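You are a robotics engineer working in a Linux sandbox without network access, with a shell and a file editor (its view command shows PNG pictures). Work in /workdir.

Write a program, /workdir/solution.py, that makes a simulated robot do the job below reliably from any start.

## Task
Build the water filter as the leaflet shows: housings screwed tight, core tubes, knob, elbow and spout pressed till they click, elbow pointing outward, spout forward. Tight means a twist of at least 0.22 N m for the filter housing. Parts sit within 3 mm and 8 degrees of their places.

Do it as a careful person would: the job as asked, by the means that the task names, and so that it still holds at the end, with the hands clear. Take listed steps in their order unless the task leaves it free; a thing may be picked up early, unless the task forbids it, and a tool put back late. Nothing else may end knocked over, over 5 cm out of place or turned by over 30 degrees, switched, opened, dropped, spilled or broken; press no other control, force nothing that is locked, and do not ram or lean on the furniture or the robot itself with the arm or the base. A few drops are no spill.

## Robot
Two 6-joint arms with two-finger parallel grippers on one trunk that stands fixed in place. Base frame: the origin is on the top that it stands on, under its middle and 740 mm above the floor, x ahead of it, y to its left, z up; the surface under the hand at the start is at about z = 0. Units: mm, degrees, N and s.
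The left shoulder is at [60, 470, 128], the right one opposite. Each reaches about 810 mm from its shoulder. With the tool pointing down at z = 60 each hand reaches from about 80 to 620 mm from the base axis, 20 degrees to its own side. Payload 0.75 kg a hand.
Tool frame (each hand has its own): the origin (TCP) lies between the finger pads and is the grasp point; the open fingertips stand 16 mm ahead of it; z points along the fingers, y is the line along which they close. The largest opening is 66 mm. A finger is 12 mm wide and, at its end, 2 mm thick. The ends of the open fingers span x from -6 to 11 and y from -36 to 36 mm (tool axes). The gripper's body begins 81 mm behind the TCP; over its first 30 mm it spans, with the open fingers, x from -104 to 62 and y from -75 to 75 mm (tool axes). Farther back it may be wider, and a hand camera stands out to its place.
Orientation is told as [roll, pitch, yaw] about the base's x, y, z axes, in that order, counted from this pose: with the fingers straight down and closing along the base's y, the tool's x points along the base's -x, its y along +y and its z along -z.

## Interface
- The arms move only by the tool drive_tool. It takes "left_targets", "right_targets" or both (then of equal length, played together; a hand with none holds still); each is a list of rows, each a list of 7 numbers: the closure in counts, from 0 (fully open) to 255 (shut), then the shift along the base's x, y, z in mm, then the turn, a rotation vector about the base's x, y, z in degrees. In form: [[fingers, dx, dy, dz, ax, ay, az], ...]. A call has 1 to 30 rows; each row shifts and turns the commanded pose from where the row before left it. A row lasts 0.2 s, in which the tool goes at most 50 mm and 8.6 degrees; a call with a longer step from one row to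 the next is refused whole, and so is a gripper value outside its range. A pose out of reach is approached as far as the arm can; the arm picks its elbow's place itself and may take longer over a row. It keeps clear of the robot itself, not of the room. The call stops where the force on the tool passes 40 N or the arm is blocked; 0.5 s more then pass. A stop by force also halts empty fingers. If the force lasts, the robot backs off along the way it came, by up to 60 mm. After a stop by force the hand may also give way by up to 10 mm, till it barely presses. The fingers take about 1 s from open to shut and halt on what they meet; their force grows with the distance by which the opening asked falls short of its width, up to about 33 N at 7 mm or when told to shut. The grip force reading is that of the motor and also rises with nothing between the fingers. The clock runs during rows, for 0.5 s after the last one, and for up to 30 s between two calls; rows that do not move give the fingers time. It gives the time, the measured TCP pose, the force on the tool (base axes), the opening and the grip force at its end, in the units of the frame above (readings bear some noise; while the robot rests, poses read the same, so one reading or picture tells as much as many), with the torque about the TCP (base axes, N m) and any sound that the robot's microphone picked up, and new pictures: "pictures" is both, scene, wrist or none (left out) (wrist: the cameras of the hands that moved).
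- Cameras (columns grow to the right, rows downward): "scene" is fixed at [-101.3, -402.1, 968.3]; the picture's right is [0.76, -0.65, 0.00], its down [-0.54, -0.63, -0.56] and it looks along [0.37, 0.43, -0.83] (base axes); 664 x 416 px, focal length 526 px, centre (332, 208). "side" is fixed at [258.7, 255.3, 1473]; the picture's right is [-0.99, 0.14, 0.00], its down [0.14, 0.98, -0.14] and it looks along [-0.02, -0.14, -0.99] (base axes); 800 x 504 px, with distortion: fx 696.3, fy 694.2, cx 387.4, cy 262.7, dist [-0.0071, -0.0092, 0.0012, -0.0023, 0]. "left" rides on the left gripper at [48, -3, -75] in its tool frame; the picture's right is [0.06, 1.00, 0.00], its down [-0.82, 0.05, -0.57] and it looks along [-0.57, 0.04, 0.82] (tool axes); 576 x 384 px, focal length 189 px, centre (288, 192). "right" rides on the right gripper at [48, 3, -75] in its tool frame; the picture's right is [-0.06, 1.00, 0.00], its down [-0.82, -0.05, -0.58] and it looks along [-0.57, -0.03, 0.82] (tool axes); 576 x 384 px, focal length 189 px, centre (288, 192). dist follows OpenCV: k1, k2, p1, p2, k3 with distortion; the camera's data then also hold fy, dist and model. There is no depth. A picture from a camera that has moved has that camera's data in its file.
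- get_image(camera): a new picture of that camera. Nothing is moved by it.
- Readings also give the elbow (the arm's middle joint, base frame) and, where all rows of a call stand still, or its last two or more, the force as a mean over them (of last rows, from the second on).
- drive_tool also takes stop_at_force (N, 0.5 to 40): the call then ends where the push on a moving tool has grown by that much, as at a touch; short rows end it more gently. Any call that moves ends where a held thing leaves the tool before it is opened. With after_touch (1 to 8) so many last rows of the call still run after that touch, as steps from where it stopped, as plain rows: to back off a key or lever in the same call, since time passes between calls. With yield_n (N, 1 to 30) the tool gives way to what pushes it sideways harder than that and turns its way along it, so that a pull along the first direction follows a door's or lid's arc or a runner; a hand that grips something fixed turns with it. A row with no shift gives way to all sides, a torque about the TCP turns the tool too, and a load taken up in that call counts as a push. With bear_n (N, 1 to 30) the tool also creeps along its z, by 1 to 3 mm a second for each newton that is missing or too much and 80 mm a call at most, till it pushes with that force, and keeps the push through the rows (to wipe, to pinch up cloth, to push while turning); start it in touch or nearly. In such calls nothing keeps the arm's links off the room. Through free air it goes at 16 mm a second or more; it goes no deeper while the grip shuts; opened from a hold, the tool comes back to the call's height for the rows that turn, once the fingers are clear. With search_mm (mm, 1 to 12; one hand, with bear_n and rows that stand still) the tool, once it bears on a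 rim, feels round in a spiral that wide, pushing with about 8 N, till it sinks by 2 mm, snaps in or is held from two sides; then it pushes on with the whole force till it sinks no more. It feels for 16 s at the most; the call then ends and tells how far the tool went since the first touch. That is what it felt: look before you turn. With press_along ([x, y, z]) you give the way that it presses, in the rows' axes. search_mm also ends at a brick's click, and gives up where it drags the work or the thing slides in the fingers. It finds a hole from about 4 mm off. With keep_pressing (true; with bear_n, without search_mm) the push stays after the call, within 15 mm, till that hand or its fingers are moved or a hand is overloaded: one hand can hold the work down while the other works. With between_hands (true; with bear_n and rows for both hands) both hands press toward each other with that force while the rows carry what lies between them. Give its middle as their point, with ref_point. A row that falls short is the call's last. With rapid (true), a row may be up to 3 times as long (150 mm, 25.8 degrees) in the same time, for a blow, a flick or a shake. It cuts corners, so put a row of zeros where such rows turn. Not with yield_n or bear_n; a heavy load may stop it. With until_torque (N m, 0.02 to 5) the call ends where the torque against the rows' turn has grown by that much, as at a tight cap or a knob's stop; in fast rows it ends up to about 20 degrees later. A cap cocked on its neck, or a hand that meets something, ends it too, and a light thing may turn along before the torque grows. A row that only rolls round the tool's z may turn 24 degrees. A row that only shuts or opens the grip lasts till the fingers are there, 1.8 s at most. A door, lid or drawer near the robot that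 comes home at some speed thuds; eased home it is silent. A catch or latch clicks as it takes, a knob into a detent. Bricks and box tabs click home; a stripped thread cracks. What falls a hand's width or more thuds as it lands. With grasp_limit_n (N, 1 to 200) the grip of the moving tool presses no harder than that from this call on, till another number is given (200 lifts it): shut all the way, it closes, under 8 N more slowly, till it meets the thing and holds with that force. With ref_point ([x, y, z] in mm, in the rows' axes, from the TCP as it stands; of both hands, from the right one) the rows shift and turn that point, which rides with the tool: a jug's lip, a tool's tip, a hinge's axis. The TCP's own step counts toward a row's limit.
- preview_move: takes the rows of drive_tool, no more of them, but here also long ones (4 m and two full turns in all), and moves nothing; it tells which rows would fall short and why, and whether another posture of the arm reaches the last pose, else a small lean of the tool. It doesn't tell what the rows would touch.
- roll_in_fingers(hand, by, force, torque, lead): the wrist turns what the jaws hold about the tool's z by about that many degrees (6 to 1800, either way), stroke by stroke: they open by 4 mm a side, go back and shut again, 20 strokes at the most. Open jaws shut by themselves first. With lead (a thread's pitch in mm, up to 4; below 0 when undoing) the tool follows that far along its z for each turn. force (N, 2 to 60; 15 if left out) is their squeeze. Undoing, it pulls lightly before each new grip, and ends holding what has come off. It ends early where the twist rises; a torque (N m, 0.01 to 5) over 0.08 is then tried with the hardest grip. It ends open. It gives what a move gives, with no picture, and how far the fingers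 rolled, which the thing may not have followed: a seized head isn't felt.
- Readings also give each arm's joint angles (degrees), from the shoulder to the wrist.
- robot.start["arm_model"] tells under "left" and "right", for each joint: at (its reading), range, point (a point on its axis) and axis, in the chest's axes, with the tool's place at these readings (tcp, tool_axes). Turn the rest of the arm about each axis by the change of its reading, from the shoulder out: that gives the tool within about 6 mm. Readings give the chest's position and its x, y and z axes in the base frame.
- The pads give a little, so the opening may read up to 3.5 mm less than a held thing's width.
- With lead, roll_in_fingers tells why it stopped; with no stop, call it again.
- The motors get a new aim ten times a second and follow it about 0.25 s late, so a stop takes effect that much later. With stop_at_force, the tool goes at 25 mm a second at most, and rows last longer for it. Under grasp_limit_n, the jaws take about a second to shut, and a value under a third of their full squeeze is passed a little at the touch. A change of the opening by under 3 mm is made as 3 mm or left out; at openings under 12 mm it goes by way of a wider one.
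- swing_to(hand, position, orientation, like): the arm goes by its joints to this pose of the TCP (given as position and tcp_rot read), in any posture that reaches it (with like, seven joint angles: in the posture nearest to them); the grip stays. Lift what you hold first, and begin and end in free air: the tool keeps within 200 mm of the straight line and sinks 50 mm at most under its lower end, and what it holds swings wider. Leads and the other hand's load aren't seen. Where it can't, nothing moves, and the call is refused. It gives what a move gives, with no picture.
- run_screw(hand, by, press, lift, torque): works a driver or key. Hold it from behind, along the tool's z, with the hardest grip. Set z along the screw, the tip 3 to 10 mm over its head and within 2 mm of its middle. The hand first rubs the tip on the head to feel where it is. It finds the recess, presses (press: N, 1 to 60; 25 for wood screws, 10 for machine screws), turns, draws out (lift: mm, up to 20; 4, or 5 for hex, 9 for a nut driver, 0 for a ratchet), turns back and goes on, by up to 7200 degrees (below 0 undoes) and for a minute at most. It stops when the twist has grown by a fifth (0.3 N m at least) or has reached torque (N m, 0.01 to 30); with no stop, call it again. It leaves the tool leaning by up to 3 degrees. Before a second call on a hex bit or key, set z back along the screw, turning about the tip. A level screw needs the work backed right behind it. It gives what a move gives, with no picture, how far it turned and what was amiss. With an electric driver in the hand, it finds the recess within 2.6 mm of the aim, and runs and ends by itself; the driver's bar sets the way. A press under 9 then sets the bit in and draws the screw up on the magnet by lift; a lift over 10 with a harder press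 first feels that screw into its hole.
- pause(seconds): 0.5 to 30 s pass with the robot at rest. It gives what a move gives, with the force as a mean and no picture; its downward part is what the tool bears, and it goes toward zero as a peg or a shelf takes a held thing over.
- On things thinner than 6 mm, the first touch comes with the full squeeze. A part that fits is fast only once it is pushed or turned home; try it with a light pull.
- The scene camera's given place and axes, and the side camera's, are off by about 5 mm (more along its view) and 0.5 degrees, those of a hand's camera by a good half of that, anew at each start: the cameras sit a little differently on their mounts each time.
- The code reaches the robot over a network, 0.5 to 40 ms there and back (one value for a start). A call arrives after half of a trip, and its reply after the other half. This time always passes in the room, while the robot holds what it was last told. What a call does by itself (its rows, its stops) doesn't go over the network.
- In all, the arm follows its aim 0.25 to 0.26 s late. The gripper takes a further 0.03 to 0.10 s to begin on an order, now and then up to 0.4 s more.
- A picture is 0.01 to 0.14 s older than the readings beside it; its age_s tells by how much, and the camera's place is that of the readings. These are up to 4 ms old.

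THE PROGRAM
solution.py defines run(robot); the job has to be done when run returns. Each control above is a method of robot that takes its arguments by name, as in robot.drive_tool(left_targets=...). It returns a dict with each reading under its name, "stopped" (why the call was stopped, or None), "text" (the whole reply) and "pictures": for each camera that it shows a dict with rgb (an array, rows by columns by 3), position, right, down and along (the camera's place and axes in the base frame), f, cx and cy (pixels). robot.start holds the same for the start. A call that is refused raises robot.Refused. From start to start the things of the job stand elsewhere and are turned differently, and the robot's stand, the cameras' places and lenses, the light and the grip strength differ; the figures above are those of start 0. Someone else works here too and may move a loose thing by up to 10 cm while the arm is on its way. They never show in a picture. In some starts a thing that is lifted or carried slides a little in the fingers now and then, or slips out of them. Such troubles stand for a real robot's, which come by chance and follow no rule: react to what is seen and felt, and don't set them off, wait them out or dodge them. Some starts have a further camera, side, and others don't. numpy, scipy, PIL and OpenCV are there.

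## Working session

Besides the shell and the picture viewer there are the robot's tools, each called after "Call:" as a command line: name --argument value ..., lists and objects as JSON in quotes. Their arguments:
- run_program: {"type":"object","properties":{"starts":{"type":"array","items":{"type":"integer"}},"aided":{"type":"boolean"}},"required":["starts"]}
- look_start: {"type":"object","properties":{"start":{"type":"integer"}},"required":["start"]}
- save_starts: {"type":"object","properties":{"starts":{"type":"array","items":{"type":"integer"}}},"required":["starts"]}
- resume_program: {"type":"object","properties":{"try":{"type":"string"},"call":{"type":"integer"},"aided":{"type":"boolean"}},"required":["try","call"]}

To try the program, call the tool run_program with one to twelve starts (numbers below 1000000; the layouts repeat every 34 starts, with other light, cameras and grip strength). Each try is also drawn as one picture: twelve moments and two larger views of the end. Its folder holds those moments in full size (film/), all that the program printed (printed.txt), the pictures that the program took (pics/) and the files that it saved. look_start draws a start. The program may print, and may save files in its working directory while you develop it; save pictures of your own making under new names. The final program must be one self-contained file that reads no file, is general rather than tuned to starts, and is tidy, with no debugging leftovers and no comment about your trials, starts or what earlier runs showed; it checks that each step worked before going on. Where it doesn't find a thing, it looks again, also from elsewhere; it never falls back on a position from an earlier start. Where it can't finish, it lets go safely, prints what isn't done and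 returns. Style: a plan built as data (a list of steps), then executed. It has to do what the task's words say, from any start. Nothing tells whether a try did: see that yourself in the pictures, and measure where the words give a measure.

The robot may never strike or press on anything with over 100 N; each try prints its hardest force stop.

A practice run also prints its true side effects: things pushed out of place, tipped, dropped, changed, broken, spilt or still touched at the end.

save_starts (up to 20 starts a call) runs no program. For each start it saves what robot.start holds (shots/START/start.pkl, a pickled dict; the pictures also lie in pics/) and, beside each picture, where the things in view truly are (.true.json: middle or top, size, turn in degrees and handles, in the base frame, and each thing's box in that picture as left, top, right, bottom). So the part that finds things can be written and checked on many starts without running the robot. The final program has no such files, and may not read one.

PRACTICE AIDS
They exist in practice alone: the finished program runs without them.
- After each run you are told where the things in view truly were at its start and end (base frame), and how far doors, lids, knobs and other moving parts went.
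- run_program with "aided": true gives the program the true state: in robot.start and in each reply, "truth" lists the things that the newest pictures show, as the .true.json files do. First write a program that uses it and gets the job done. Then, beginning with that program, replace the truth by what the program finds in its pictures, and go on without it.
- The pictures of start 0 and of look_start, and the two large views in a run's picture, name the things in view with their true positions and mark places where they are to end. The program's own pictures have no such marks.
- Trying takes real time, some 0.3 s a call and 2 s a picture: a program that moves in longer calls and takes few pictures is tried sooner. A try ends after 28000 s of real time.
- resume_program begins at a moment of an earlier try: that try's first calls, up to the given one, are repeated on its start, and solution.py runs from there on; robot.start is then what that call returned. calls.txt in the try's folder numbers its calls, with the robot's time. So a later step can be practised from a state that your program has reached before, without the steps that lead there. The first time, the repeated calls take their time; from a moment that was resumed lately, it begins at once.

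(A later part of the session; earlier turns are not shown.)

```bash
cd /workdir && cat tr.sh && ./tr.sh 028_start70 100 200 190 | head -150
```

```text
#!/bin/bash
# tr.sh run [from] [to] [width]
grep -v -E "sighting|calibrated|discover|mount|\] turn |\] rack " runs/$1/trace.txt | awk -v a=${2:-0} -v b=${3:-99999} -F'[][]' '$2>=a && $2<=b' | sed -E 's/  +/ /g; s/\[ /[/g' | cut -c1-${4:-330}
[100] held tube 8.50 0.48 [1.92 -0.24 0.44 0.15 0.09 -0.03] 0.61 [-1.19 -0.2 3.86 0.41 6.77 -0.09]
[100] base 495 515 [-0.65 -0.27 -0.27 -0.05 -0.08 0.08]
[101] settle 0 [-0.07 0.24 -0.88 0.19 -0.01 0.22]
[102] sink [-0.08 0.17 8.78 -0.1 0.06 -0.23] [-1.1, 1.6, 2.3]
[103] sink [-0.32 -0.13 6.97 -0.34 0.06 0.14] [9.7, -16.2, 9.8]
[104] sink [0.01 -0.67 6.87 -0.46 -0.13 -0.15] [-4.0, 6.2, 4.7]
[105] sink [0.28 -1.25 6.77 -0.54 -0.18 -0.45] [-5.6, 9.0, 4.2]
[106] sink [0.31 -1.52 6.77 -0.53 -0.18 -0.84] [-6.8, 10.4, 5.5]
[107] sink [0.44 -1.64 6.67 -0.6 -0.09 0.04] [-2.8, 5.0, 8.2]
[108] rubbed 2.50 [0.95 -0.89 42.78 -0.12 0.07 0.26]
[109] sink [1.44 -1.88 3.97 -0.52 -0.04 0.43] [10.3, -17.2, 10.0]
[110] sink [1.56 -2.1 3.97 -0.87 -0.23 0.42] [9.4, -16.6, 9.6]
[112] rubbed 4.50 [1.07 2.43 41.18 -0.34 0.06 0.62]
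[113] sink [1.74 0.63 2.27 -0.63 -0.22 -0.27] [0.8, 1.0, 8.9]
[114] sink [1.73 0.47 2.35 -0.77 0.03 -0.11] [-7.6, 13.0, 3.2]
[115] sink [1.91 -0.34 2.45 -0.77 0.03 -0.01] [-8.8, 17.2, 4.1]
[116] sink [2.04 -0.61 2.45 -0.76 0.03 -0.41] [-7.9, 16.9, 5.7]
[117] sink [2.3 -1.29 2.54 -0.81 0.12 -0.02] [-5.3, 8.9, 9.4]
[117] enter tube [2.3 -1.29 40.94 -0.81 0.12 -0.02]
[119] sink [1.95 -0.89 10.26 -0.63 -0. -0.09] [-8.8, 13.5, 1.1]
[120] sink [1.94 -0.59 10.25 -0.58 0.13 -0.5 ] [-7.1, 13.5, 3.8]
[121] sink [2.21 -1.17 10.17 -1.03 -0.33 0. ] [9.6, -13.3, 10.9]
[122] pressed 6 [1.34 0.21 40.39 -0.28 -0.25 0.07] [-1.8, 4.9, 12.8] 
[123] held tube 8.80 0.41 [-0.73 -0.32 -0.4 -0.32 0.12 0.06] 0.38 [-5.28 -0.26 1.96 -0.21 8.79 0.05]
[123] base 488 533 [-0.08 -0.19 -0.01 -0.1 -0.03 -0.09]
[123] unclicked [1.67 -0.02 40.68 -0.01 -0.48 -0. ]
[124] pressed 10 [-0.68 3.84 38.07 0.69 0.13 -0.02] [-2.7, 4.6, 19.1] 
[125] pressed 10 [-0.19 2.16 35.64 0.2 0.2 0.01] [4.7, -4.9, 25.1] 
[126] pressed 10 [-0.69 3.26 34.36 0.46 0.12 0.04] [3.7, -4.3, 24.0] 
[127] pressed 10 [-0.9 3.26 33.46 0.46 0.12 0.04] [3.8, -4.9, 23.8] 
[128] pressed 14 [-2.38 5.8 26.58 1.25 0.55 0.04] [-0.1, 0.4, 22.0] 
[129] pressed 14 [-4.69 9.43 15.12 2.12 1.26 0.1 ] [-5.2, 8.6, 18.8] 
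[130] held tube 8.80 SLID 0.14 [-0.99 -0.35 -0.44 -0.14 0.19 0.03] 0.23 [-5.62 -0.73 2.35 0.3 -0.05 -0.05]
[130] base 462 549 [-0.12 0.21 -0.07 -0.03 0.14 0.03]
[130] unclicked [-2.79 3.76 13.55 2.01 1.55 0.03]
[130] TROUBLE carbon core tube the tube does not go on straight
[133] resync left [0.2 -0.3 3.01] [-0.06 0.12 -0.12 -0.23 0.01 -0.03] [0. 0.01 -0.02 0.02 0.08 -0.24]
[134] held tube 8.80 0.22 [-0.23 0.63 -0.39 0.21 0.26 -0.04] 0.30 [-7.29 0.63 2.75 0.47 15.59 -0.15]
[134] base 784 879 [-0.21 0.01 -0.21 0.04 0.18 -0.04]
[135] settle 0 [-0.05 0.49 -2.81 0.12 -0.11 -0.19]
[136] settle 1 [0.64 0.24 1.84 -0.26 -0.35 0.18]
[137] settle 2 [0.5 0.38 0.51 -0.06 -0.24 -0.3 ]
[138] sink [-0.64 0.62 5.99 0.15 0.18 -0.1 ] [5.9, -10.2, 3.9]
[139] sink [-1.76 1.28 0.37 0.22 0.27 -0.52] [5.9, -11.9, 3.8]
[139] enter tube [-1.76 1.28 38.77 0.22 0.27 -0.52]
[141] pressed 6 [-6.02 6.75 13.91 1.54 1.34 -0.18] [-2.9, 5.7, 4.7] 
[142] held tube 8.80 0.27 [0.07 0.46 -0.03 0.11 0.05 -0.02] 0.22 [6.96 0.33 0.47 0.25 12.12 -0.07]
[142] base 668 787 [0.16 -0.17 -0.03 0.19 0.34 0.03]
[142] unclicked [-6.25 7.3 13.8 1.47 1.44 0.02]
[142] TROUBLE carbon core tube the tube does not go on straight
[145] resync left [-0. -0.1 0.5] [-0.05 0.02 0.23 -0.1 -0.04 0.08] [0.01 -0.13 0.12 0.07 -0.07 0.1 ]
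[146] held tube 8.80 SLID 0.15 [0.98 0.12 0.41 0.13 -0.08 -0.02] 0.35 [0.56 -0.08 -1.56 0.11 -15.09 -0.01]
[148] sink [-0.15 -1.19 3.54 -0.7 -0.21 -0.31] [-3.0, 12.2, 2.4]
[149] sink [-0.39 -0.59 1.07 -0.32 -0.05 -0.23] [-0.8, 1.5, 3.7]
[150] sink [-0.4 -0.02 -0.9 -0.03 0.02 -0.23] [-2.0, 9.1, 2.8]
[150] stood [-0.27 -0.01 -5.92 -0.03 0.02 -0.23]
[152] opened [-0. -0.1 0.2]
[153] confirm tube 0.27 [7.12 -4.01 -0.1 0.42 -0.02 -4.87] [0.27 0.2 0.19] leans
[155] leaning 0.63 [-0.27 0.96 -0.03 168.01 -4.54 12.02]
[155] leaning 0.50 [-0.18 0.92 0.34 247.61 68.13 -2.42]
[157] leaning 0.61 [-0.26 0.97 -0.01 163.31 -7.84 2.06]
[157] leaning 0.69 [0.01 1. -0. 247.32 62.03 6.09]
[157] TROUBLE carbon core tube there is no way to bring the tube to its place
[160] resync left [0. 0.3 0.71] [-0.05 0.05 0.12 -0.01 0.04 0.02] [-0.01 -0.03 0.04 0.06 0.01 0.05]
[162] leaning 0.83 [-0.24 0.97 0.04 167.4 -4.99 8.04]
[162] leaning 0.39 [1. -0.01 0.06 290.87 203.48 11.21]
[162] choose carbon core tube left 0.20 66 10 3 [320.65 244.95 7.95] None
[163] confirm tube 0.65 [2.02 -0.61 -0.16 -0.47 -0.61 -0.05] [0.65 0.61] leans
[164] confirm tube 0.74 [-0.55 0.06 0.42 -0.04 0.31 0.1 ] [0.74 0.7 ] leans
[164] settle 0 [-1.01 0.77 0.43 -0.06 0.03 0.09]
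[165] gripped 8.50 29.80 [-0.99 0.91 1.5 -0.04 0.3 0.07]
[166] held tube 8.50 0.57 [0.44 0.07 0.28 0.2 0.09 -0.04] 0.51 [-6.47 0.25 7.75 0.46 12.99 -0.15]
[167] held tube 8.50 0.62 [0.15 -0.08 -0.02 -0.04 -0.01 0.01] 0.58 [0.98 -0.12 -2.29 0.02 -0.39 -0. ]
[167] base 370 395 [0.3 -0.32 0.08 -0.3 -0.15 0.18]
[168] settle 0 [-0.25 -0.33 -1.46 -0.05 0. -0.09]
[169] sink [0.32 1.02 7.18 0.14 -0.1 0.49] [7.2, -8.9, 3.6]
[170] sink [-0.16 0.1 3.06 -0.15 -0.1 0.07] [6.8, -9.5, 3.8]
[171] sink [0.32 -1.12 -0.63 -0.16 -0.2 0.08] [-1.1, 2.6, 3.2]
[171] enter tube [0.32 -1.12 37.77 -0.16 -0.2 0.08]
[173] TOLD heard: snap
[173] pressed 6 [-0.18 0.6 28.36 -0.05 -0.1 -0.07] [-4.5, 7.3, 10.7] heard: snap
[175] opened [0.2 0.09 0.01]
[176] base 473 484 [0.21 -0.18 -0.21 -0.23 -0.23 -0.17]
[176] FITTED carbon core tube 0.58 [-0.98 0.12 -0.07 -0.14 1.22 0.04] [0.58 0.55 0.48 0.47]
[176] STEP mineral core tube
[177] resync left [0. 0.2 1. ] [-0.06 -0.05 0.36 -0.19 0.26 -0.04] [-0.03 -0.09 -0.11 0.09 -0.14 0.14]
[177] choose mineral core tube left 18.83 70 -60 13 [167.4 -4.99 8.04] None
[178] confirm tube 0.60 [-3.12 2.64 -0.89 -0.01 -0. 1.94] [0.6 0.4] 
[179] confirm tube 0.33 [-0.2 0.19 0.02 -0.01 -0. 1.11] [0.33 0.33 0.25] 
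[179] settle 0 [-0.02 -2.44 2.63 -0.23 0. 0.82]
[180] settle 1 [-0.44 0.65 -0.47 -0.3 -0.11 0.66]
[181] gripped 8.20 30.30 [-0.68 1.44 -1.15 -0.37 -0.21 0.69]
[182] held tube 8.20 SLID 0.22 [-0.26 -0.81 0.39 0.4 0.81 0.71] 0.63 [0.14 0.12 6.91 0.63 5.02 0.98]
[183] held tube 8.20 0.53 [0.75 0.07 0.25 0.05 -0.08 0.08] 0.47 [-3.92 -0.05 -1.96 0.14 -10.28 0.26]
[183] base 123 131 [-1.09 0.15 0.05 -0.05 0.15 -0.03]
[184] settle 0 [0.81 -0.19 -0.93 0.12 -0.14 0.12]
[185] settle 1 [0.8 -0.28 -0.34 0.08 -0.03 0.24]
[186] settle 2 [0.8 -0.28 -0.24 0.08 -0.03 0.24]
[187] sink [-0.39 0.55 8.13 0.19 -0.05 -0.23] [-2.2, 10.8, 3.2]
[188] sink [0.71 -0.22 7.92 -0.27 -0.22 -0.01] [-1.9, 8.5, 5.3]
[189] sink [0.87 -0.44 7.92 -0.5 -0.16 0.26] [-0.9, 5.3, 5.7]
[190] sink [0.9 -0.55 7.9 -0.7 -0. 0.43] [-0.2, 3.4, 7.4]
[191] TOLD heard: thud stopped in row 13 (left hand): the held thing left the tool; the commanded pose is now the measured one
[191] TROUBLE mineral core tube stopped in row 13 (left hand): the held thing left the tool; the commanded pose is now the measured one
[195] resync left [-0.11 0.39 -0.41] [-0.06 0.17 -0.13 0.25 0.23 -0.04] [-0.04 -0. -0.24 -0.04 0.03 -0.06]
[197] base 509 542 [1.6 0.67 -0.11 -0.04 -0.22 0.12]
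[197] FITTED mineral core tube 0.19 [-0.47 0.45 -0.78 1.3 1.38 0.04] [0.19 0. 0.05 0.08]
[198] base 641 683 [-0.64 -0.23 -0.19 -0.21 -0.1 -0.03]
[198] FITTED mineral core tube 0.23 [-0.73 -0.36 5.93 -0.88 0.68 -0.02] [0.07 0.23 0.16 0.15]
[199] base 598 651 [1.1 0.56 1.49 -0.04 -0.56 0.01]
[199] FITTED mineral core tube 0.20 [0.39 -0.08 11.83 -0.49 -1.24 -0.07] [0.11 0.19 0.2 0.13]
```

```bash
cd /workdir && cat sh.py lab.py && cat src/dev.py && cat t77.py
```

```text
"""python sh.py run call,call,... [cols] [scale] [crop]"""
exec(open('lab.py').read())
R=Replay(rundir(sys.argv[1]));calls=[int(c) for c in sys.argv[2].split(',')]
F=[(i,f) for c in calls for (i,cam),f in R.files.items() if i==c]
crop=eval(sys.argv[5]) if len(sys.argv)>5 else None
ims=[cv2.imread(f) for i,f in F];ims=[np.clip(im*(150/np.percentile(im,70)),0,255).astype('uint8') for im in ims]
mont(ims,labels=[str(i) for i,f in F],cols=int(sys.argv[3]) if len(sys.argv)>3 else 4,scale=float(sys.argv[4]) if len(sys.argv)>4 else 1,gain=1,crop=crop)
"""offline: exec(open('lab.py').read())"""
import build,sys,os,json,glob
exec(compile(build.source(),'built','exec'))
open('built','w').write(build.source())
exec(open('src/dv.py').read())
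from truth import things
def shot(s): return pickle.load(open(f'shots/{s}/start.pkl','rb'))
def rundir(r):
    if isinstance(r,int): r=f'{r:03d}'
    g=sorted(glob.glob(f'runs/{r}*')); return g[0]
class Done(BaseException): pass
class Replay:
    class Refused(Exception): pass
    def __init__(s,d,upto=10**9):
        s.d=d;s.L=pickle.load(open(d+'/log.pkl','rb'));s.i=0;s.upto=upto;s.files={}
        F={}
        for f in sorted(glob.glob(d+'/pics/*.png'),key=lambda f:int(os.path.basename(f).split('_')[0])): F.setdefault(os.path.basename(f)[:-4].split('_')[1],[]).append(f)
        for i,(n,k,r,t) in enumerate(s.L):
            for c in (r.get('pictures') or {}): s.files[i,c]=F[c].pop(0)
        s.start=s.get(0)
    def get(s,i):
        r=dict(s.L[i][2])
        if r.get('pictures'): r['pictures']={c:{**p,'rgb':cv2.imread(s.files[i,c])[:,:,::-1]} for c,p in r['pictures'].items()}
        return r
    def __getattr__(s,n):
        def g(**k):
            s.i+=1;_T['n']=s.i
            if s.i>=len(s.L) or s.i>s.upto: raise Done()
            if s.L[s.i][0]!=n: print('DIVERGED',s.i,n,s.L[s.i][0]); raise Done()
            if 'refused' in s.L[s.i][2]: raise s.Refused(s.L[s.i][2]['refused'])
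            return s.get(s.i)
        return g
def rgb8(im,gain=150): return np.clip(np.nan_to_num(im[:,:,::-1])*gain,0,255).astype('uint8')
def zoom(v,p,r_mm,bodies=(),others=(),size=260,gain=140):
    p=np.array(p,float);uv=v.project(p);r=v.f/max(apply(inv(v.T),p)[2],20)*r_mm;k=size/2/r
    im=np.clip(cv2.warpAffine(v.image[:,:,::-1]*(0.6+.4*v.usable[...,None]).astype('f4'),np.array([[k,0,size/2-uv[0]*k],[0,k,size/2-uv[1]*k]]),(size,size),flags=cv2.INTER_CUBIC)*gain,0,255).astype('uint8')
    for b in bodies:
        e=Edges(v,b,[o for o in list(bodies)+list(others) if o is not b])
        if not len(e): continue
        e.match(b.T,1.5);ok=(e.weight>.2)&(abs(e.misses(b.T))<1.2)
        for q,o in zip((v.project(apply(b.T,e.points))-uv)*k+size/2,ok): cv2.circle(im,(int(q[0]*8),int(q[1]*8)),7,(0,255,0) if o else (0,0,255),-1,cv2.LINE_AA,3)
    return im
def jobfor(s):
    j=Job(Replay(rundir(SURV[s])));S=Surroundings.__new__(Surroundings);P,j.base.T,j.rack.T,j.leaflet.T,S.__dict__=pickle.load(open(f"v/found{s}.pkl","rb"));j.surroundings=[S,*behind_leaflet(j.leaflet.T)];j.parts=[Part(KINDS[n],T) for n,T in P];return j
def surveyed(run):
    f=f'v/sv_{run}.pkl'
    j=Job(Replay(rundir(run)));V=j.survey()
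    return j,V
SURV={0:'010_start0',6:'010_start6',10:'010_start10',13:'010_start13',18:'010_start18',23:'010_start23',27:'010_start27',30:'010_start30',2:'012_start2',9:'012_start9'}
def snaps(run): return pickle.load(open(rundir(run)+'/snaps.pkl','rb'))
_R={}
def restore(run,s):
    """job, arm, view at a snapshot"""
    if run not in _R: R=Replay(rundir(run));_R[run]=(R,Job(R))
    R,j=_R[run];j.white=s['white'];j.base.T,j.rack.T,j.leaflet.T=s['base'].copy(),s['rack'],s['leaflet']
    j.parts=[Part(KINDS[n],T.copy()) for n,T,_ in s['parts']]
    for p,(_,_,seat) in zip(j.parts,s['parts']): p.seat=seat
    for a,o,m,r in zip(j.arms,s['offset'],s['mount'],s['reply']): a.offset,a.mount,a.reply,a.part=o,m,r,None
    arm=next(a for a in j.arms if a.hand==s['hand'])
    if s['held']: k,g,arm.pinch,arm.carried=s['held'];arm.part=j.parts[k];arm.grip=Grip(**{f:g[f] for f in g if f in Grip.__dataclass_fields__})
    n=max(i for i,c in R.files if c==arm.hand and i<=s['n']);arm.reply=R.get(n)
    return j,arm,j.view(arm.hand,arm.reply)


import pickle, time, traceback
np.set_printoptions(precision=2, suppress=True, linewidth=220)
_T = {'lines': [], 'n': 0, 't0': time.time(), 'echo': False, 'cpu': time.process_time()}
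def trace(*a):
    s = f"[{_T['n']}] " + ' '.join(f'{x:.2f}' if isinstance(x, (float, np.floating)) else str(x) for x in a)
    _T['lines'].append(s)
    if _T['echo']: print(s)
_T['snaps'] = []
def keep(tag, j, arm, **k):
    _T['snaps'].append(dict(tag=tag, n=_T['n'], hand=arm.hand, offset=[a.offset.copy() for a in j.arms], mount=[a.mount.copy() for a in j.arms], white=dict(j.white),
          reply=[{k: v for k, v in a.reply.items() if k not in ('pictures', 'text')} for a in j.arms], base=j.base.T.copy(), rack=j.rack.T.copy(), leaflet=j.leaflet.T.copy(),
          parts=[(p.name, p.T.copy(), p.seat) for p in j.parts], held=None if arm.part is None else (j.parts.index(arm.part), arm.grip.__dict__, arm.pinch, arm.carried), **k))
def _skipping(job, to_do):
    step = to_do[0]
    trace("STEP", step.what); _T['job'] = job
    try: job.perform(step)
    except Failure as trouble:
        print("NOT DONE", step.what, trouble); trace("NOT DONE", step.what, trouble); job.leave(); _T['bad'] = _T.get('bad', 0) + 1
        if _T['bad'] > 2: to_do[1:] = []
    to_do.pop(0); return True
Job.skipping = _skipping
class Rec:
    def __init__(s, robot):
        s.robot = robot; s.start = robot.start; s.Refused = robot.Refused; s.log = [('start', {}, s.strip(robot.start), time.time())]
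    def strip(s, r):
        r = dict(r)
        if r.get('pictures'): r['pictures'] = {c: {k: v for k, v in p.items() if k != 'rgb'} for c, p in r['pictures'].items()}
        return r
    def __getattr__(s, n):
        f = getattr(s.robot, n)
        def g(**k):
            _T['n'] += 1
            try: r = f(**k)
            except s.Refused as e:
                s.log.append((n, k, {'refused': str(e)}, time.time())); raise
            s.log.append((n, k, s.strip(r), time.time())); return r
        return g
    def save(s):
        pickle.dump(s.log, open('log.pkl', 'wb')); pickle.dump(_T['snaps'], open('snaps.pkl', 'wb')); open('trace.txt', 'w').write('\n'.join(_T['lines']) + '\n')
_plain_run = globals().get('run')
def main(robot): _plain_run(robot); measure_turn(_T["job"], "spout")
def tell_truth(robot):
    if 'truth' not in robot.start: return
    seen = {}
    for cam in robot.start['pictures']:
        t = robot.get_image(camera=cam)['truth']
        for x in (t['things'] if isinstance(t, dict) else t):
            if isinstance(x, dict) and any(k in x.get('name', '') for k in ('base', 'spout', 'elbow', 'knob')): seen[x['name']] = (x['centre'][2], x['yaw'], x['tilt'])
    print('TRUTH', seen)
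def run(robot):
    rec = Rec(robot)
    try: main(rec)
    except Exception: print(traceback.format_exc()[-900:]); trace(traceback.format_exc())
    finally:
        print('calls', _T['n'], 'real', int(time.time() - _T['t0']), 'cpu', int(time.process_time() - _T['cpu'])); rec.save()
def measure_turn(job, what):
    part = job.fitted.get(what); out = []
    if part is None: return
    try:
        for view in job.close_looks(apply(part.T, (15, 0, 115)), 160, 2):
            keep("final", job, view.arm, part=job.parts.index(part))
            T = job.see_base(view) @ part.seat
            bend, others = Body('b', part.solids[2:]), job.things([part]) + [Body('s', part.solids[:2], T)]
            sc, U = max((examine([view], bend.moved(T @ spun(y)), others, (0.7, 0.7, 0.5, 0.2, 0.2, 6)) for y in range(-24, 25, 6)), key=lambda o: o[0])
            out.append(f"{wrap(heading(U[:3, 0]) - heading(T[:3, 0])):.1f} ({sc:.2f})")
    except (Failure, Interrupted) as e: out.append(str(e))
    print('TURN', what, *out); job.leave()
import pickle,sys,numpy as np
np.set_printoptions(precision=1,suppress=True,linewidth=200)
L=pickle.load(open(f'runs/{sys.argv[1]}/log.pkl','rb'));h=sys.argv[4]
for i in range(int(sys.argv[2]),int(sys.argv[3])+1):
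    n,k,r,t=L[i];rows=np.array(k.get(h+'_targets',[[0]*7]))
    print(i,n[:5],len(rows),rows[:,1:].sum(0),np.array(r[h+'_position']),np.array(r[h+'_joint angles']),r[h+'_contact_force'],r[h+'_width'],[l[:90] for l in r['text'].split('\n') if not l.startswith(("left","right","chest","t:","stops so","picture"))])
```

```bash
cd /workdir && ./tr.sh 028_start70 84 100 190; python sh.py 028_start70 99,100,123,130,134,142,167,183 4 0.8
```

```text
[84] sink [0.24 -0.45 4.22 0.1 -0.04 0.06] [6.6, -10.8, 2.8]
[85] sink [0.68 -0.95 3.72 0.01 -0.09 0.06] [-1.9, 0.9, 6.4]
[86] sink [0.58 -1.05 3.52 0.01 -0.09 0.06] [6.9, -10.0, 9.1]
[87] rubbed 2.50 [-0.11 1.1 37.02 -0.04 0. 0.24]
[87] enter tube [-0.11 1.1 37.02 -0.04 0. 0.24]
[89] sink [-0.43 0.09 -0.59 -0.04 0. -0.08] [-5.4, 8.2, 2.7]
[90] TOLD heard: snap
[90] pressed 6 [-0.09 0.13 28.52 -0.09 -0.13 0.01] [-3.9, 4.6, 10.3] heard: snap
[92] opened [-0. -0.11 0.01]
[93] base 353 376 [0.14 0.03 0.29 0.13 -0.23 0.03]
[93] FITTED sediment core tube 0.63 [0.49 0.05 -1.34 -0.12 -0.3 -0.01] [0.63 0.59 0.51 0.52]
[93] STEP carbon core tube
[94] resync left [-0. -0.1 1.11] [0.04 -0.02 -0.09 -0.09 -0.04 0.06] [-0.02 -0.15 -0.01 0.08 -0.06 -0.04]
[94] choose carbon core tube left 0.17 66 10 3 [266.78 244.54 8.41] None
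[95] confirm tube 0.52 [3.38 -2. -4.81 -0.58 -0.87 -0. ] [0.52 0.49 0.48] leans
[96] confirm tube 0.67 [-1.57 0.86 1.65 -1.55 -1.5 -0.16] [0.67 0.67] leans
[96] settle 0 [-1.81 2.57 5.39 -1.31 -1.55 0.03]
[97] settle 1 [-0.17 0. -0.98 -0.2 -0.1 -0.11]
[98] gripped 8.50 30.50 [-0.17 0.1 -1.18 -0.14 -0.02 0.19]
[99] held tube 8.50 0.60 [0.11 0.34 -0.12 -0.14 0.05 0.02] 0.44 [-7.16 0.45 8.74 0.27 16.62 -0.09]
[100] held tube 8.50 0.48 [1.92 -0.24 0.44 0.15 0.09 -0.03] 0.61 [-1.19 -0.2 3.86 0.41 6.77 -0.09]
[100] base 495 515 [-0.65 -0.27 -0.27 -0.05 -0.08 0.08]
```

View /workdir/v/a.png

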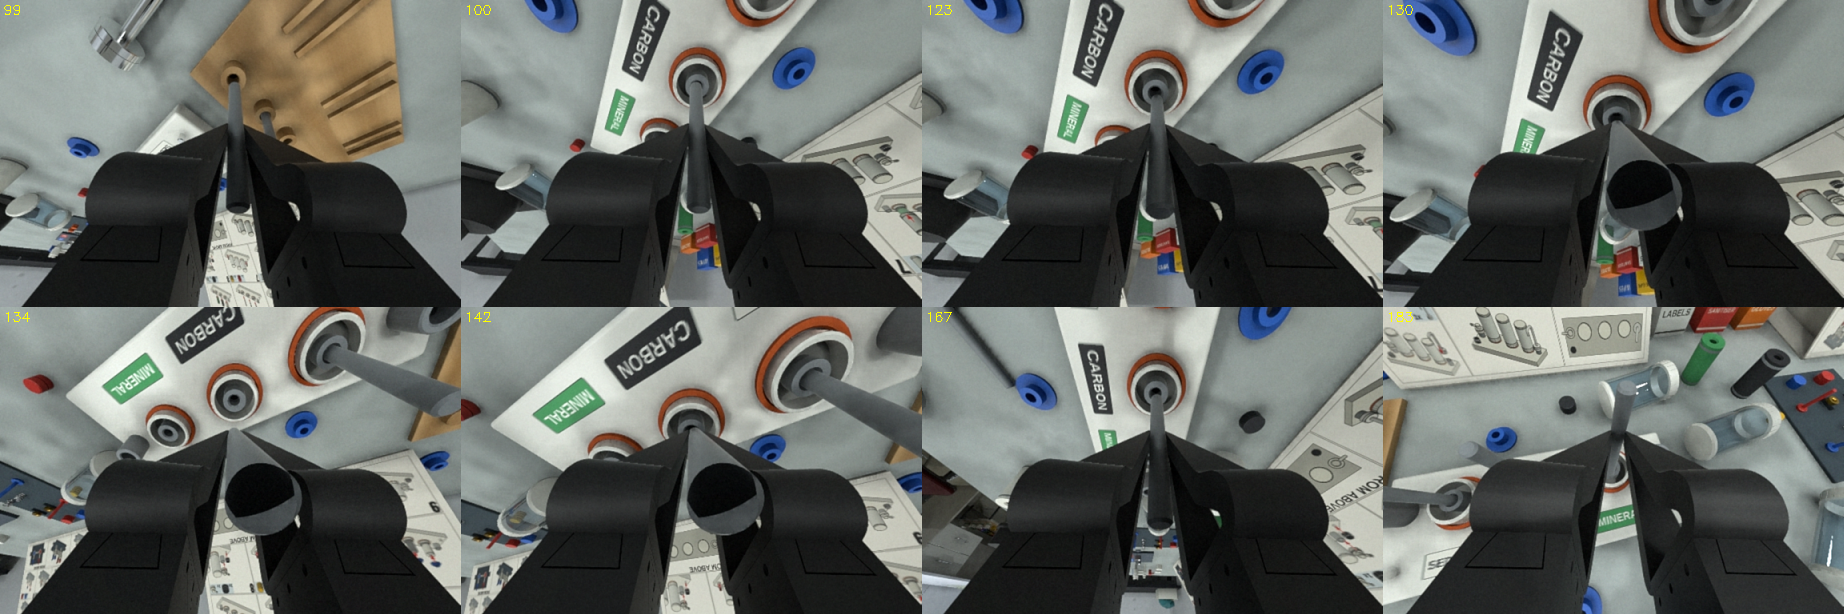

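```bash
cd /workdir && ./tr.sh 028_start68 120 200 170 | head -90
```

```text
[120] confirm tube 0.50 [-0.39 -0.64 -0.15 -0.68 -0.07 -0.05] [0.5 0.5] leans
[121] confirm tube 0.65 [-0.06 0.52 0.39 0.03 -0.4 0.04] [0.65 0.65] leans
[121] settle 0 [1.58 -1.61 1.24 -0.07 -0.33 0.21]
[122] settle 1 [1.37 -0.09 1.02 0.19 -0.49 0.22]
[123] gripped 8.40 25.40 [0.87 -0.21 0.74 0.14 -0.35 -0.28]
[124] held tube 8.40 0.30 [-0.14 -0.07 -0.17 -0.27 0.19 -0. ] 0.26 [1.25 0.07 -1.58 -0.32 -0.44 0.02]
[125] held tube 8.40 0.47 [0.1 0.03 -0.02 0. 0.06 0. ] 0.32 [-6.87 0. 6.41 -0.64 4.8 0.07]
[125] base 317 362 [1. 0.44 0.09 0.14 -0.12 0.18]
[126] settle 0 [-0.23 0.35 -0.91 0.15 0.09 0.07]
[127] sink [0.17 -0.06 8.42 -0.07 -0.04 -0.06] [-1.1, 0.6, 4.0]
[128] sink [-0.24 0.8 5.6 0.35 0.24 -0.07] [-4.1, 6.9, -0.5]
[129] sink [0.04 0.68 3.58 0.32 0.1 -0.05] [7.2, -8.4, 2.5]
[130] sink [-0.04 -0.08 1.64 0.02 0.01 -0.04] [4.2, -5.2, 1.0]
[131] sink [0.7 0.26 0.14 0.21 -0.1 -0.13] [0.3, 2.2, 4.0]
[131] enter tube [0.7 0.26 38.54 0.21 -0.1 -0.13]
[133] TOLD heard: snap
[133] pressed 6 [-0.13 0.47 28.44 0.16 -0.02 -0.1 ] [-0.5, 1.8, 11.6] heard: snap
[135] opened [0.4 0.42 -0.01]
[136] base 307 337 [-0.08 0.11 0.42 0.12 -0.22 -0.07]
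[136] FITTED sediment core tube 0.58 [0.46 -0.03 2.12 0.33 -0.85 -0.02] [0.53 0.58 0.43 0.55]
[136] STEP carbon core tube
[137] resync left [0.71 -0.98 1.87] [-0.01 0.09 -0.37 0.06 -0.06 -0.02] [-0.1 -0.01 -0.17 0.14 0.3 -0.09]
[137] choose carbon core tube left 0.17 66 10 2 [200.01 267.75 8.01] None
[138] confirm tube 0.48 [0.75 0.57 0.04 -0.64 -0.46 -0.04] [0.48 0.47 0.4 ] leans
[139] confirm tube 0.61 [0.17 0.32 1.38 0.57 0.49 0.01] [0.61 0.58] leans
[139] settle 0 [-0.85 -0.22 1.37 0.53 0.69 -0.32]
[140] settle 1 [0.23 0.64 -0.81 0.33 0.18 0.24]
[141] gripped 8.80 26.00 [0.13 0.84 -1.21 0.33 0.18 0.14]
[142] held tube 8.80 0.38 [0.12 -0.03 -0.08 -0.52 0.15 0.09] 0.42 [-6.75 0.14 9.21 -0.46 13.2 0.15]
[143] held tube 8.80 0.50 [1.2 -0.05 0.62 -0.03 0.24 0.01] 0.31 [-3.44 -0.35 6.82 -0.5 15.87 0.18]
[143] base 459 480 [-0.48 -0.74 -0.36 -0.22 -0.11 -0.06]
[144] settle 0 [-2.07 1.72 -2.55 0.35 0.34 0.15]
[145] settle 1 [0.79 0.65 1.27 0.18 -0.12 0.21]
[146] settle 2 [0.11 0.51 1.1 0.16 0.1 0.27]
[147] sink [2.04 -0.59 7.05 -0.16 -0.45 -0.29] [-3.2, 6.6, 0.9]
[148] sink [1.91 -1.26 6.54 -0.29 -0.43 -0.11] [6.2, -10.0, 2.9]
[149] sink [2.3 -1.95 6.36 -0.62 -0.66 0.01] [8.6, -13.7, 9.0]
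[150] rubbed 2.50 [1.64 0.41 43.93 -0.54 -0.25 0.14]
[151] sink [1.63 -0.19 5.21 -0.62 -0.3 0.04] [-7.5, 15.2, 1.2]
[152] sink [1.73 -0.69 5.51 -0.62 -0.3 0.04] [-3.6, 8.3, 7.7]
[154] rubbed 4.50 [1.77 0.97 38.12 -0.1 0.53 0.24]
[154] enter tube [1.77 0.97 38.12 -0.1 0.53 0.24]
[156] sink [2.78 -2.01 8.11 -0.55 -0.39 0.38] [4.6, -6.2, 1.4]
[157] sink [2.95 -1.91 8.19 -0.63 -0.45 0.38] [6.5, -10.4, 7.8]
[158] pressed 6 [1.17 1. 36.92 0.2 -0.25 0.43] [-1.1, 5.2, 14.5] 
[159] pressed 6 [0.9 1.37 36.73 0.34 -0.27 0.45] [1.8, -0.4, 17.1] 
[160] held tube 8.80 SLID 0.19 [0.35 -1.01 0.38 0.21 -0.19 -0.04] 0.23 [-1.88 0.23 9.12 0.55 0.88 -0.12]
[160] base 471 508 [-0.14 0.23 -0.35 -0.06 0. 0.08]
[160] unclicked [1.79 -1.03 28.04 0.8 0.67 0. ]
[161] pressed 10 [-1.46 4.12 21.94 1.29 0.5 0.23] [2.5, 0.0, 17.5] 
[162] held tube 8.80 SLID 0.18 [-0.28 -0.75 0.07 0.2 -0.07 -0.04] 0.23 [5.91 -0.15 0.12 -0.08 -10.09 0.01]
[162] base 463 508 [0.17 -0. -0.4 -0.15 -0.03 0.02]
[162] unclicked [1.4 -0.62 21.25 -7.22 -4.92 0.3 ]
[162] TROUBLE carbon core tube the tube does not go on straight
[165] resync left [0.08 0.11 2.9 ] [-0.02 -0.04 -0.22 -0.08 -0.19 -0.22] [-0.05 -0.07 -0.05 0.18 -0.04 0.02]
[166] held tube 8.80 0.19 [0.67 0.25 0.15 -0.03 -0.03 0. ] 0.24 [4.59 0.13 -8.64 -0.13 -5.85 0. ]
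[166] base 356 361 [0.13 0.45 -0.08 -0.28 -0.27 -0.1 ]
[167] settle 0 [-0.54 1.23 -0.83 0.03 0.19 -0.03]
[168] settle 1 [0.76 -0.66 -0.46 -0.12 -0.08 -0.04]
[169] settle 2 [0.13 0.35 -0.75 0.11 0.08 -0.04]
[170] sink [0.42 -1.84 9.77 -0.32 -0.14 0.34] [2.2, -2.5, 5.3]
[171] sink [0.33 0.47 3.01 0.08 -0.22 0.36] [8.9, -14.5, 3.2]
[172] sink [0.96 -0.65 0.51 -0.16 -0.38 0.28] [5.1, -10.4, 3.9]
[172] enter tube [0.96 -0.65 38.91 -0.16 -0.38 0.28]
[174] pressed 6 [-0.94 -2.24 23.78 0.03 0.09 0.02] [7.5, -16.1, 15.9] 
[175] held tube 8.80 0.21 [-0.36 0.6 -0. 0.1 0.01 -0. ] 0.09 [6.22 -0.17 -5.79 -0.12 -3.29 0. ]
[175] base 381 403 [0.01 -0.26 -0.14 -0.2 -0.23 -0.09]
[175] unclicked [-1.36 -1.43 23.86 -0. -0. 0. ]
[176] held tube 8.80 SLID 0.15 [-0.29 0.14 0. -0.01 -0.02 0. ] 0.20 [-0.11 -0.25 7.15 -0.3 3.12 0.02]
[176] base 392 416 [-0.04 -0.22 -0.18 -0.29 -0.21 0.03]
[176] unclicked [-2.39 -4.7 16.77 -3.05 1.1 0.03]
[176] TROUBLE carbon core tube the tube does not go on straight
[179] resync left [0.09 0.3 0.8 ] [0.03 -0.05 -0.02 -0.09 -0.15 -0.22] [-0.03 -0.13 0.05 0.13 -0.03 -0.07]
[180] held tube 8.80 0.08 [-0.45 0.2 -0.12 0.04 0.04 -0. ] 0.06 [3.31 0.23 -2.98 0.13 2.52 -0.01]
[182] sink [0.21 -0.03 3.69 0.27 0.1 0.13] [-0.4, 6.1, 1.9]
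[183] sink [0.38 -1.19 0.74 -0.2 -0.07 0.15] [2.6, -8.5, 1.8]
[183] stood [0.36 -1.36 -4.38 -0.2 -0.07 0.15]
[185] opened [0.1 -0.19 0.09]
[186] confirm tube 0.18 [4.24 -8.12 0.08 -0.19 0.09 -7.25] [0.18 0.1 0.07] leans
[188] leaning 0.54 [-0.26 0.97 0.04 162.18 57.89 4.6 ]
[188] leaning 0.45 [0.01 1. -0.01 237.26 -7.28 4.82]
[190] leaning 0.59 [-0.24 0.97 -0. 165.73 56.87 0.5 ]
[190] leaning 0.49 [-0.86 0.16 0.49 352.12 176.19 9.47]
[191] leaning 0.59 [-0.23 0.97 0.02 165.52 56.58 -0.05]
[191] leaning 0.68 [0.02 1. -0.03 241.08 64.06 8.09]
[191] choose carbon core tube left 0.19 66 10 2 [255.23 278.96 8.78] None
[192] confirm tube 0.64 [0.58 -1.05 -0.23 -1.64 -0.71 -0.14] [0.64 0.64] leans
[193] confirm tube 0.75 [-0.15 0.42 -0.17 0.38 0.08 0.03] [0.75 0.74] leans
[193] settle 0 [0.17 -0.16 -0.77 0.39 -0.06 0.07]
[194] gripped 8.80 26.30 [0.46 -0.07 -0.08 0.31 -0.13 0.16]
```

```bash
cd /workdir && cat src/sight.py src/view.py
```

```text
# ---------------------------------------------------------------- the cameras

FINGER_OUTLINE = np.array([(21.1, 29.8, -48), (8.3, 0.5, 16.8), (-1.4, 0, 15.3), (-27.2, 7.1, -56)])


def finger_outline(width, side):
    """Corners of one finger's silhouette, in the tool frame."""
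    return (FINGER_OUTLINE + (0, width / 2, 0)) * (1, side, 1)


def table_colour(views):
    """The usual colour of the work top in some views of one camera."""
    x, y = np.meshgrid(np.arange(60, 480, 12.0), np.arange(-400, 400, 12.0))
    points, samples = np.c_[x.ravel(), y.ravel(), 0 * x.ravel()], []
    for view in views:
        pixels = view.project(points)
        samples.append(view.colours(pixels[view.sees(pixels)]) * view.white)
    samples = np.vstack(samples)
    plain = (samples.min(1) > 0.6 * samples.max(1)) & (samples.mean(1) > 40)
    return np.percentile(samples[plain], 45, axis=0) if plain.sum() > 20 else views[0].white


def hide_fingers(view, tool, width):
    for side in (1, -1):
        corners = view.project(apply(tool, finger_outline(width, side)))
        border = view.middle[0] + 400 * side
        polygon = np.vstack([(border, corners[0, 1] - 25), corners, (corners[3, 0], 500), (border, 500)]).astype(np.int32)
        cv2.fillPoly(view.usable, [polygon], 0)
        cv2.polylines(view.usable, [polygon], True, 0, 5)


def hide_bodies(view, bodies):
    h, w = view.usable.shape
    u, v = np.meshgrid(np.arange(4, w, 8.0), np.arange(4, h, 8.0))
    covered = (cast(bodies, view.eye, view.rays(np.c_[u.ravel(), v.ravel()]))[2] >= 0).reshape(u.shape).astype(np.uint8)
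    view.usable[cv2.resize(cv2.dilate(covered, np.ones((3, 3))), (w, h), interpolation=cv2.INTER_NEAREST) > 0] = 0


def fit_mount(views, mount, width):
    """A hand camera's true pose in its tool frame, from the outline of the fingers. Returns it and how sure it is."""
    view = copy.copy(views[0])
    view.image, view.T = np.median([v.image for v in views], axis=0), mount
    points, ways = [], []
    for side in (1, -1):
        corners = finger_outline(width, side)
        for a, b, shares in zip(corners, corners[1:], ((0.15, 0.93, 16), (0.25, 0.75, 4), (0.06, 0.9, 16))):
            points.append(a + np.linspace(*shares)[:, None] * (b - a))
            ways += [side * unit(b - a)] * shares[2]
    points, x = np.vstack(points), np.zeros(6)
    for reach in (16, 10, 5, 3, 2):
        view.T = nudged(mount, x)
        pixels = view.project(points)
        along = view.project(points + 0.2 * np.array(ways)) - pixels
        normal = np.c_[-along[:, 1], along[:, 0]] / np.linalg.norm(along, axis=1, keepdims=True)
        shifts = np.arange(-reach, reach + 0.1, 0.5)
        grey = {d: view.colours(pixels + (shifts[:, None, None] + d) * normal).mean(-1) for d in (-2, -1, 1, 2)}
        shift, height = peaks((grey[1] - grey[-1]) * (grey[-2] < 0.45 * grey[2]), shifts)
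        found = pixels + shift[:, None] * normal
        x, information = solve(lambda y: np.sum((view.pixels(apply(inv(nudged(mount, y)), points)) - found) * normal, axis=1),
                               2.0 * (height > 0.12), x, (3, 3, 3, 0.3, 0.3, 0.3), 0.3 * reach)
    trace("mount", x, np.mean(height > 0.12))  # dbg
    return nudged(mount, x)


def locate(view, body, others, reach):
    """A body's pose as one hand camera sees it, when the camera's aim may be off by reach pixels."""
    coarse = view.blurred(1.2)
    edges, shifts = Edges(coarse, body, others, 5, stride=2), np.arange(-reach, reach + 1, 3) / view.f
    turns = Rotation.from_rotvec([(a, b, roll) for a in shifts for b in shifts for roll in np.radians((-6, -3, 0, 3, 6))]).as_matrix()
    poses = view.T @ np.array([pose(R) for R in turns]) @ inv(view.T) @ body.T
    best = body.moved(poses[edges.support(poses).argmax()])
    return fit([view], best, others, (20, 20, 20, 8, 8, 8), widths=(6, 4, 3, 2, 1.5, 1.5))


def calibrate(arms, base, sightings):
    """Fit the joints' offsets and the base's place to sightings of it: (arm, joint readings, base's pose in the camera)."""
    def place(x):
        return nudged(base.T, np.array([x[0], x[1], 0, 0, 0, x[2]]))

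    def misses(x):
        offsets = dict(zip(arms, x[3:].reshape(-1, 6)))
        return np.concatenate([difference(arm.kin.forward(q + offsets[arm]) @ arm.mount @ seen, place(x), (0, 0, BASE_TOP))
                               / (1, 1, 1, 0.35, 0.35, 0.3) for arm, q, seen in sightings])

    x = np.r_[0, 0, 0, np.concatenate([arm.offset for arm in arms])]
    for scale in (30, 8, 3, 3):
        x, _ = solve(misses, 1.0, x, [12, 12, 3] + [2, 0.8, 0.8, 4, 2.5, 4] * len(arms), scale)
    for arm, offset in zip(arms, x[3:].reshape(-1, 6)):
        arm.offset = offset
    trace("calibrated", len(sightings), x, misses(x).reshape(-1, 6).std(0))  # dbg
    return place(x)


# ---------------------------------------------------------------- pictures and edge fitting

def camera_pose(picture):
    axes = np.array([picture["right"], picture["down"], picture["along"]], float).T
    return pose(Rotation.from_matrix(axes).as_matrix(), picture["position"])


class View:
    """A picture without distortion, scaled so that the table is (1, 1, 1), with its camera's pose T."""

    def __init__(self, picture, T=None, white=(1.0, 1.0, 1.0)):
        self.f, self.middle = float(picture["f"]), np.array([picture["cx"], picture["cy"]], float) - 0.5
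        self.T = camera_pose(picture) if T is None else T
        rgb = np.ascontiguousarray(picture["rgb"])
        if picture.get("dist") is not None:
            lens = np.array([[self.f, 0, self.middle[0]], [0, picture.get("fy", self.f), self.middle[1]], [0, 0, 1]])
            square = lens.copy()
            square[1, 1] = self.f
            rgb = cv2.undistort(rgb, lens, np.array(picture["dist"], float), None, square)
        self.white = np.array(white, np.float32)
        self.image = cv2.GaussianBlur(rgb.astype(np.float32), (0, 0), 0.6) / self.white
        self.usable = np.zeros(rgb.shape[:2], np.uint8)
        self.usable[2:-2, 2:-2] = 1

    @property
    def eye(self):
        return self.T[:3, 3]

    def balance(self, white):
        self.image, self.white = self.image * (self.white / white).astype(np.float32), np.array(white, np.float32)

    def blurred(self, pixels):
        other = copy.copy(self)
        other.image = cv2.GaussianBlur(self.image, (0, 0), pixels)
        return other

    def textured(self):
        """The picture with a fourth channel, which is 1 where it is smooth and 0.7 where it is not."""
        grey = self.image.mean(-1)
        broad = cv2.GaussianBlur(grey, (0, 0), 2.5)
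        detail = np.abs(cv2.GaussianBlur(grey, (0, 0), 0.7) - broad) / np.maximum(broad, 0.5)
        return np.dstack([self.image, 1 - np.minimum(6 * cv2.GaussianBlur(detail, (0, 0), 1.5), 0.3)])

    def pixels(self, local):
        return self.middle + self.f * local[..., :2] / np.maximum(local[..., 2:], 1.0)

    def project(self, points):
        return self.pixels((np.asarray(points, float) - self.eye) @ self.T[:3, :3])

    def rays(self, pixels):
        d = np.c_[(pixels - self.middle) / self.f, np.ones(len(pixels))] @ self.T[:3, :3].T
        return d / np.linalg.norm(d, axis=1, keepdims=True)

    def on_plane(self, pixels, z):
        d = self.rays(np.atleast_2d(np.asarray(pixels, float)))
        return self.eye + d * ((z - self.eye[2]) / np.minimum(d[:, 2:], -1e-3))

    def sees(self, pixels):
        h, w = self.usable.shape
        u, v = np.rint(np.clip(pixels[..., 0], 0, w - 1)), np.rint(np.clip(pixels[..., 1], 0, h - 1))
        return self.usable[v.astype(int), u.astype(int)] > 0

    def colours(self, pixels):
        flat = np.clip(pixels.reshape(-1, 2), -5, 5000).astype(np.float32)
        grid = np.zeros((-(-max(len(flat), 1) // 1024) * 1024, 2), np.float32)
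        grid[:len(flat)] = flat
        out = cv2.remap(self.image, grid.reshape(-1, 1024, 2), None, cv2.INTER_LINEAR, borderMode=cv2.BORDER_REPLICATE)
        return out.reshape(-1, 3)[:len(flat)].reshape(*pixels.shape[:-1], 3)


def peaks(profiles, shifts, preference=1.0):
    """Place and height of the best peak of each column; the rows are half a pixel apart."""
    inner = profiles[1:-1]
    worth = np.minimum(inner, 2.0) * ((inner >= profiles[:-2]) & (inner > profiles[2:])) * preference
    row, column = worth.argmax(0) + 1, np.arange(profiles.shape[1])
    a, b, c = (profiles[row + k, column] for k in (-1, 0, 1))
    return shifts[row] + 0.25 * np.clip((a - c) / np.minimum(a - 2 * b + c, -1e-6), -1, 1), b * (worth.max(0) > 0)


class Edges:
    """The edges of one body that a view should show, with the change of colour expected across each."""

    def __init__(self, view, body, others=(), spacing=2.5, stride=1.0):
        self.view, self.body, self.stride = view, body, stride
        points, ways, owner = body.outline(view.eye, spacing / view.f)
        world = apply(body.T, points)
        pixels = view.project(world)
        along = view.project(world + 0.2 * ways @ body.T[:3, :3].T) - pixels
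        keep = view.sees(pixels) & ((world - view.eye) @ view.T[:3, 2] > 15) & (np.abs(along).sum(1) > 1e-4)
        points, owner, world, pixels, along = points[keep], owner[keep], world[keep], pixels[keep], along[keep]
        normal = np.c_[-along[:, 1], along[:, 0]] / np.linalg.norm(along, axis=1, keepdims=True)
        n, scene = len(points), [body, *others]
        offsets = np.array([-0.1, 0.1, -1.3, 1.3])[:, None, None]
        depth, colour, who = cast(scene, view.eye, view.rays((pixels + offsets * normal).reshape(-1, 2)))
        depth, colour, who = depth.reshape(4, n), np.minimum(colour, 255 / view.white).reshape(4, n, 3), who.reshape(4, n)
        far = np.linalg.norm(world - view.eye, axis=1)
        radius = np.array([getattr(s, "radius", 0.0) for s in body.solids])[owner]
        slack = 1.0 + 0.004 * far + 1.3 * np.sqrt(0.2 * radius * far / view.f)
        mine = ((np.abs(depth[:2] - far) < slack) & (who[:2] == 0)).any(0) & (depth[:2].min(0) > far - slack)
        fine, change = colour[1] - colour[0], colour[3] - colour[2]
        size = np.linalg.norm(change, axis=1)
        plain = (size > 0.17) & (np.sum(fine * change, axis=1) > 0.4 * size ** 2)
        rim = (who[0] != who[1]) | (np.abs(depth[0] - depth[1]) > 2 * slack + 2)
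        shiny, creases = np.array([(is_shiny(solid), solid.creases) for solid in body.solids])[owner].T
        vague = shiny | (rim & (size < 0.4) & (np.ptp(change, axis=1) < 0.12) & (colour[2].min(1) > 0.6))
        size[vague], change[vague] = 0.25, 0.25 / np.sqrt(3)
        normal[vague & (depth[1] < depth[0])] *= -1
        busy = np.isin(who, [index for index, other in enumerate(scene) if other.name == "leaflet" and index]).any(0)
        keep = mine & (vague | plain) & (rim | creases) & ~(shiny & busy)
        self.points, self.normal, self.owner, self.size = points[keep], normal[keep], owner[keep], size[keep]
        self.change, self.unknown = change[keep] / size[keep, None], vague[keep]
        self.found, self.weight = pixels[keep], np.zeros(keep.sum())

    def __len__(self):
        return len(self.points)

    def strength(self, pixels):
        """How well the picture shows the expected step at these pixels (edges on the last axis but one)."""
        beyond = self.view.colours(pixels + self.stride * self.normal)
        step = beyond - self.view.colours(pixels - self.stride * self.normal)
        signed = np.sum(step * self.change, axis=-1)
        signed -= 0.5 * np.linalg.norm(step - signed[..., None] * self.change, axis=-1)
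        if self.unknown.any():
            some = self.unknown
            outside = pixels[..., some, None, :] + self.normal[some, None] * (self.stride + np.array([[1.2], [2.6]]))
            rough = np.linalg.norm(self.view.colours(outside) - beyond[..., some, None, :], axis=-1).max(-1)
            signed[..., some] = np.linalg.norm(step[..., some, :], axis=-1) - 0.02 - rough
        return signed / (0.1 + 0.3 * self.size) * self.view.sees(pixels)

    def support(self, poses):
        """Share of the edges that the picture shows, for each of several poses of the body."""
        if not len(self):
            return np.zeros(len(poses))
        poses = inv(self.view.T) @ np.asarray(poses)
        local = self.points @ poses[:, :3, :3].transpose(0, 2, 1) + poses[:, None, :3, 3]
        return np.clip(self.strength(self.view.pixels(local)), -0.3, 1).mean(1)

    def match(self, T, width):
        """Look across each edge for its place in the picture, with the body at T."""
        if not len(self):
            return
        pixels = self.view.project(apply(T, self.points))
        shifts = np.arange(-width - 0.5, width + 0.75, 0.5)
        profile = self.strength(pixels + shifts[:, None, None] * self.normal)
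        shift, height = peaks(profile, shifts, np.exp(-0.5 * (shifts[1:-1, None] / width) ** 2))
        self.found, self.weight = pixels + shift[:, None] * self.normal, np.clip((height - 0.15) / 0.6, 0, 1)

    def misses(self, T, camera=None):
        """Pixel distance of each matched edge from the model's, with the body at T."""
        relative = inv(self.view.T if camera is None else camera) @ T
        return np.sum((self.view.pixels(apply(relative, self.points)) - self.found) * self.normal, axis=1)

    def agreement(self, T, slack):
        return float(np.sum(np.minimum(2 * self.weight, 1) * (np.abs(self.misses(T)) < slack)))


def solve(misses, weights, x, prior, scale, rounds=3):
    """Robust Gauss-Newton: make misses(x) small, with x known to within prior of zero."""
    x, known = np.array(x, float), np.diag(1.0 / np.asarray(prior, float) ** 2)
    steps = np.diag(np.minimum(np.asarray(prior, float), 1.0) * 1e-3)
    r = misses(x)
    J = np.array([(misses(x + s) - r) / s.sum() for s in steps]).T
    for _ in range(rounds):
        w = weights / (1 + (r / scale) ** 2) ** 2
        information = (J.T * w) @ J + known
        change = -np.linalg.solve(information, J.T @ (w * r) + known @ x)
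        x, r = x + change, r + J @ change
    return x, information


def fit(views, body, others, prior, begin=None, widths=(4, 2.5, 1.5, 1.5), place=None, slack=1.0):
    """Refine a body's pose on the edges in the views. Returns the pose, and the count of edges that agree and in all."""
    place = place or (lambda x: nudged(body.T, x, body.centre))
    x = np.zeros(len(prior)) if begin is None else begin
    for turn_index, width in enumerate(widths):
        if turn_index != len(widths) - 1:
            sets = [e for e in (Edges(v, body.moved(place(x)), others) for v in views) if len(e)]
        if not sets:
            return body.T, 0.0, 0
        for edges in sets:
            edges.match(place(x), width)
        x, _ = solve(lambda y: np.concatenate([e.misses(place(y)) for e in sets]),
                     np.concatenate([e.weight for e in sets]), x, prior, 0.6 * width, 4)
    return place(x), sum(e.agreement(place(x), slack) for e in sets), sum(len(e) for e in sets)
```

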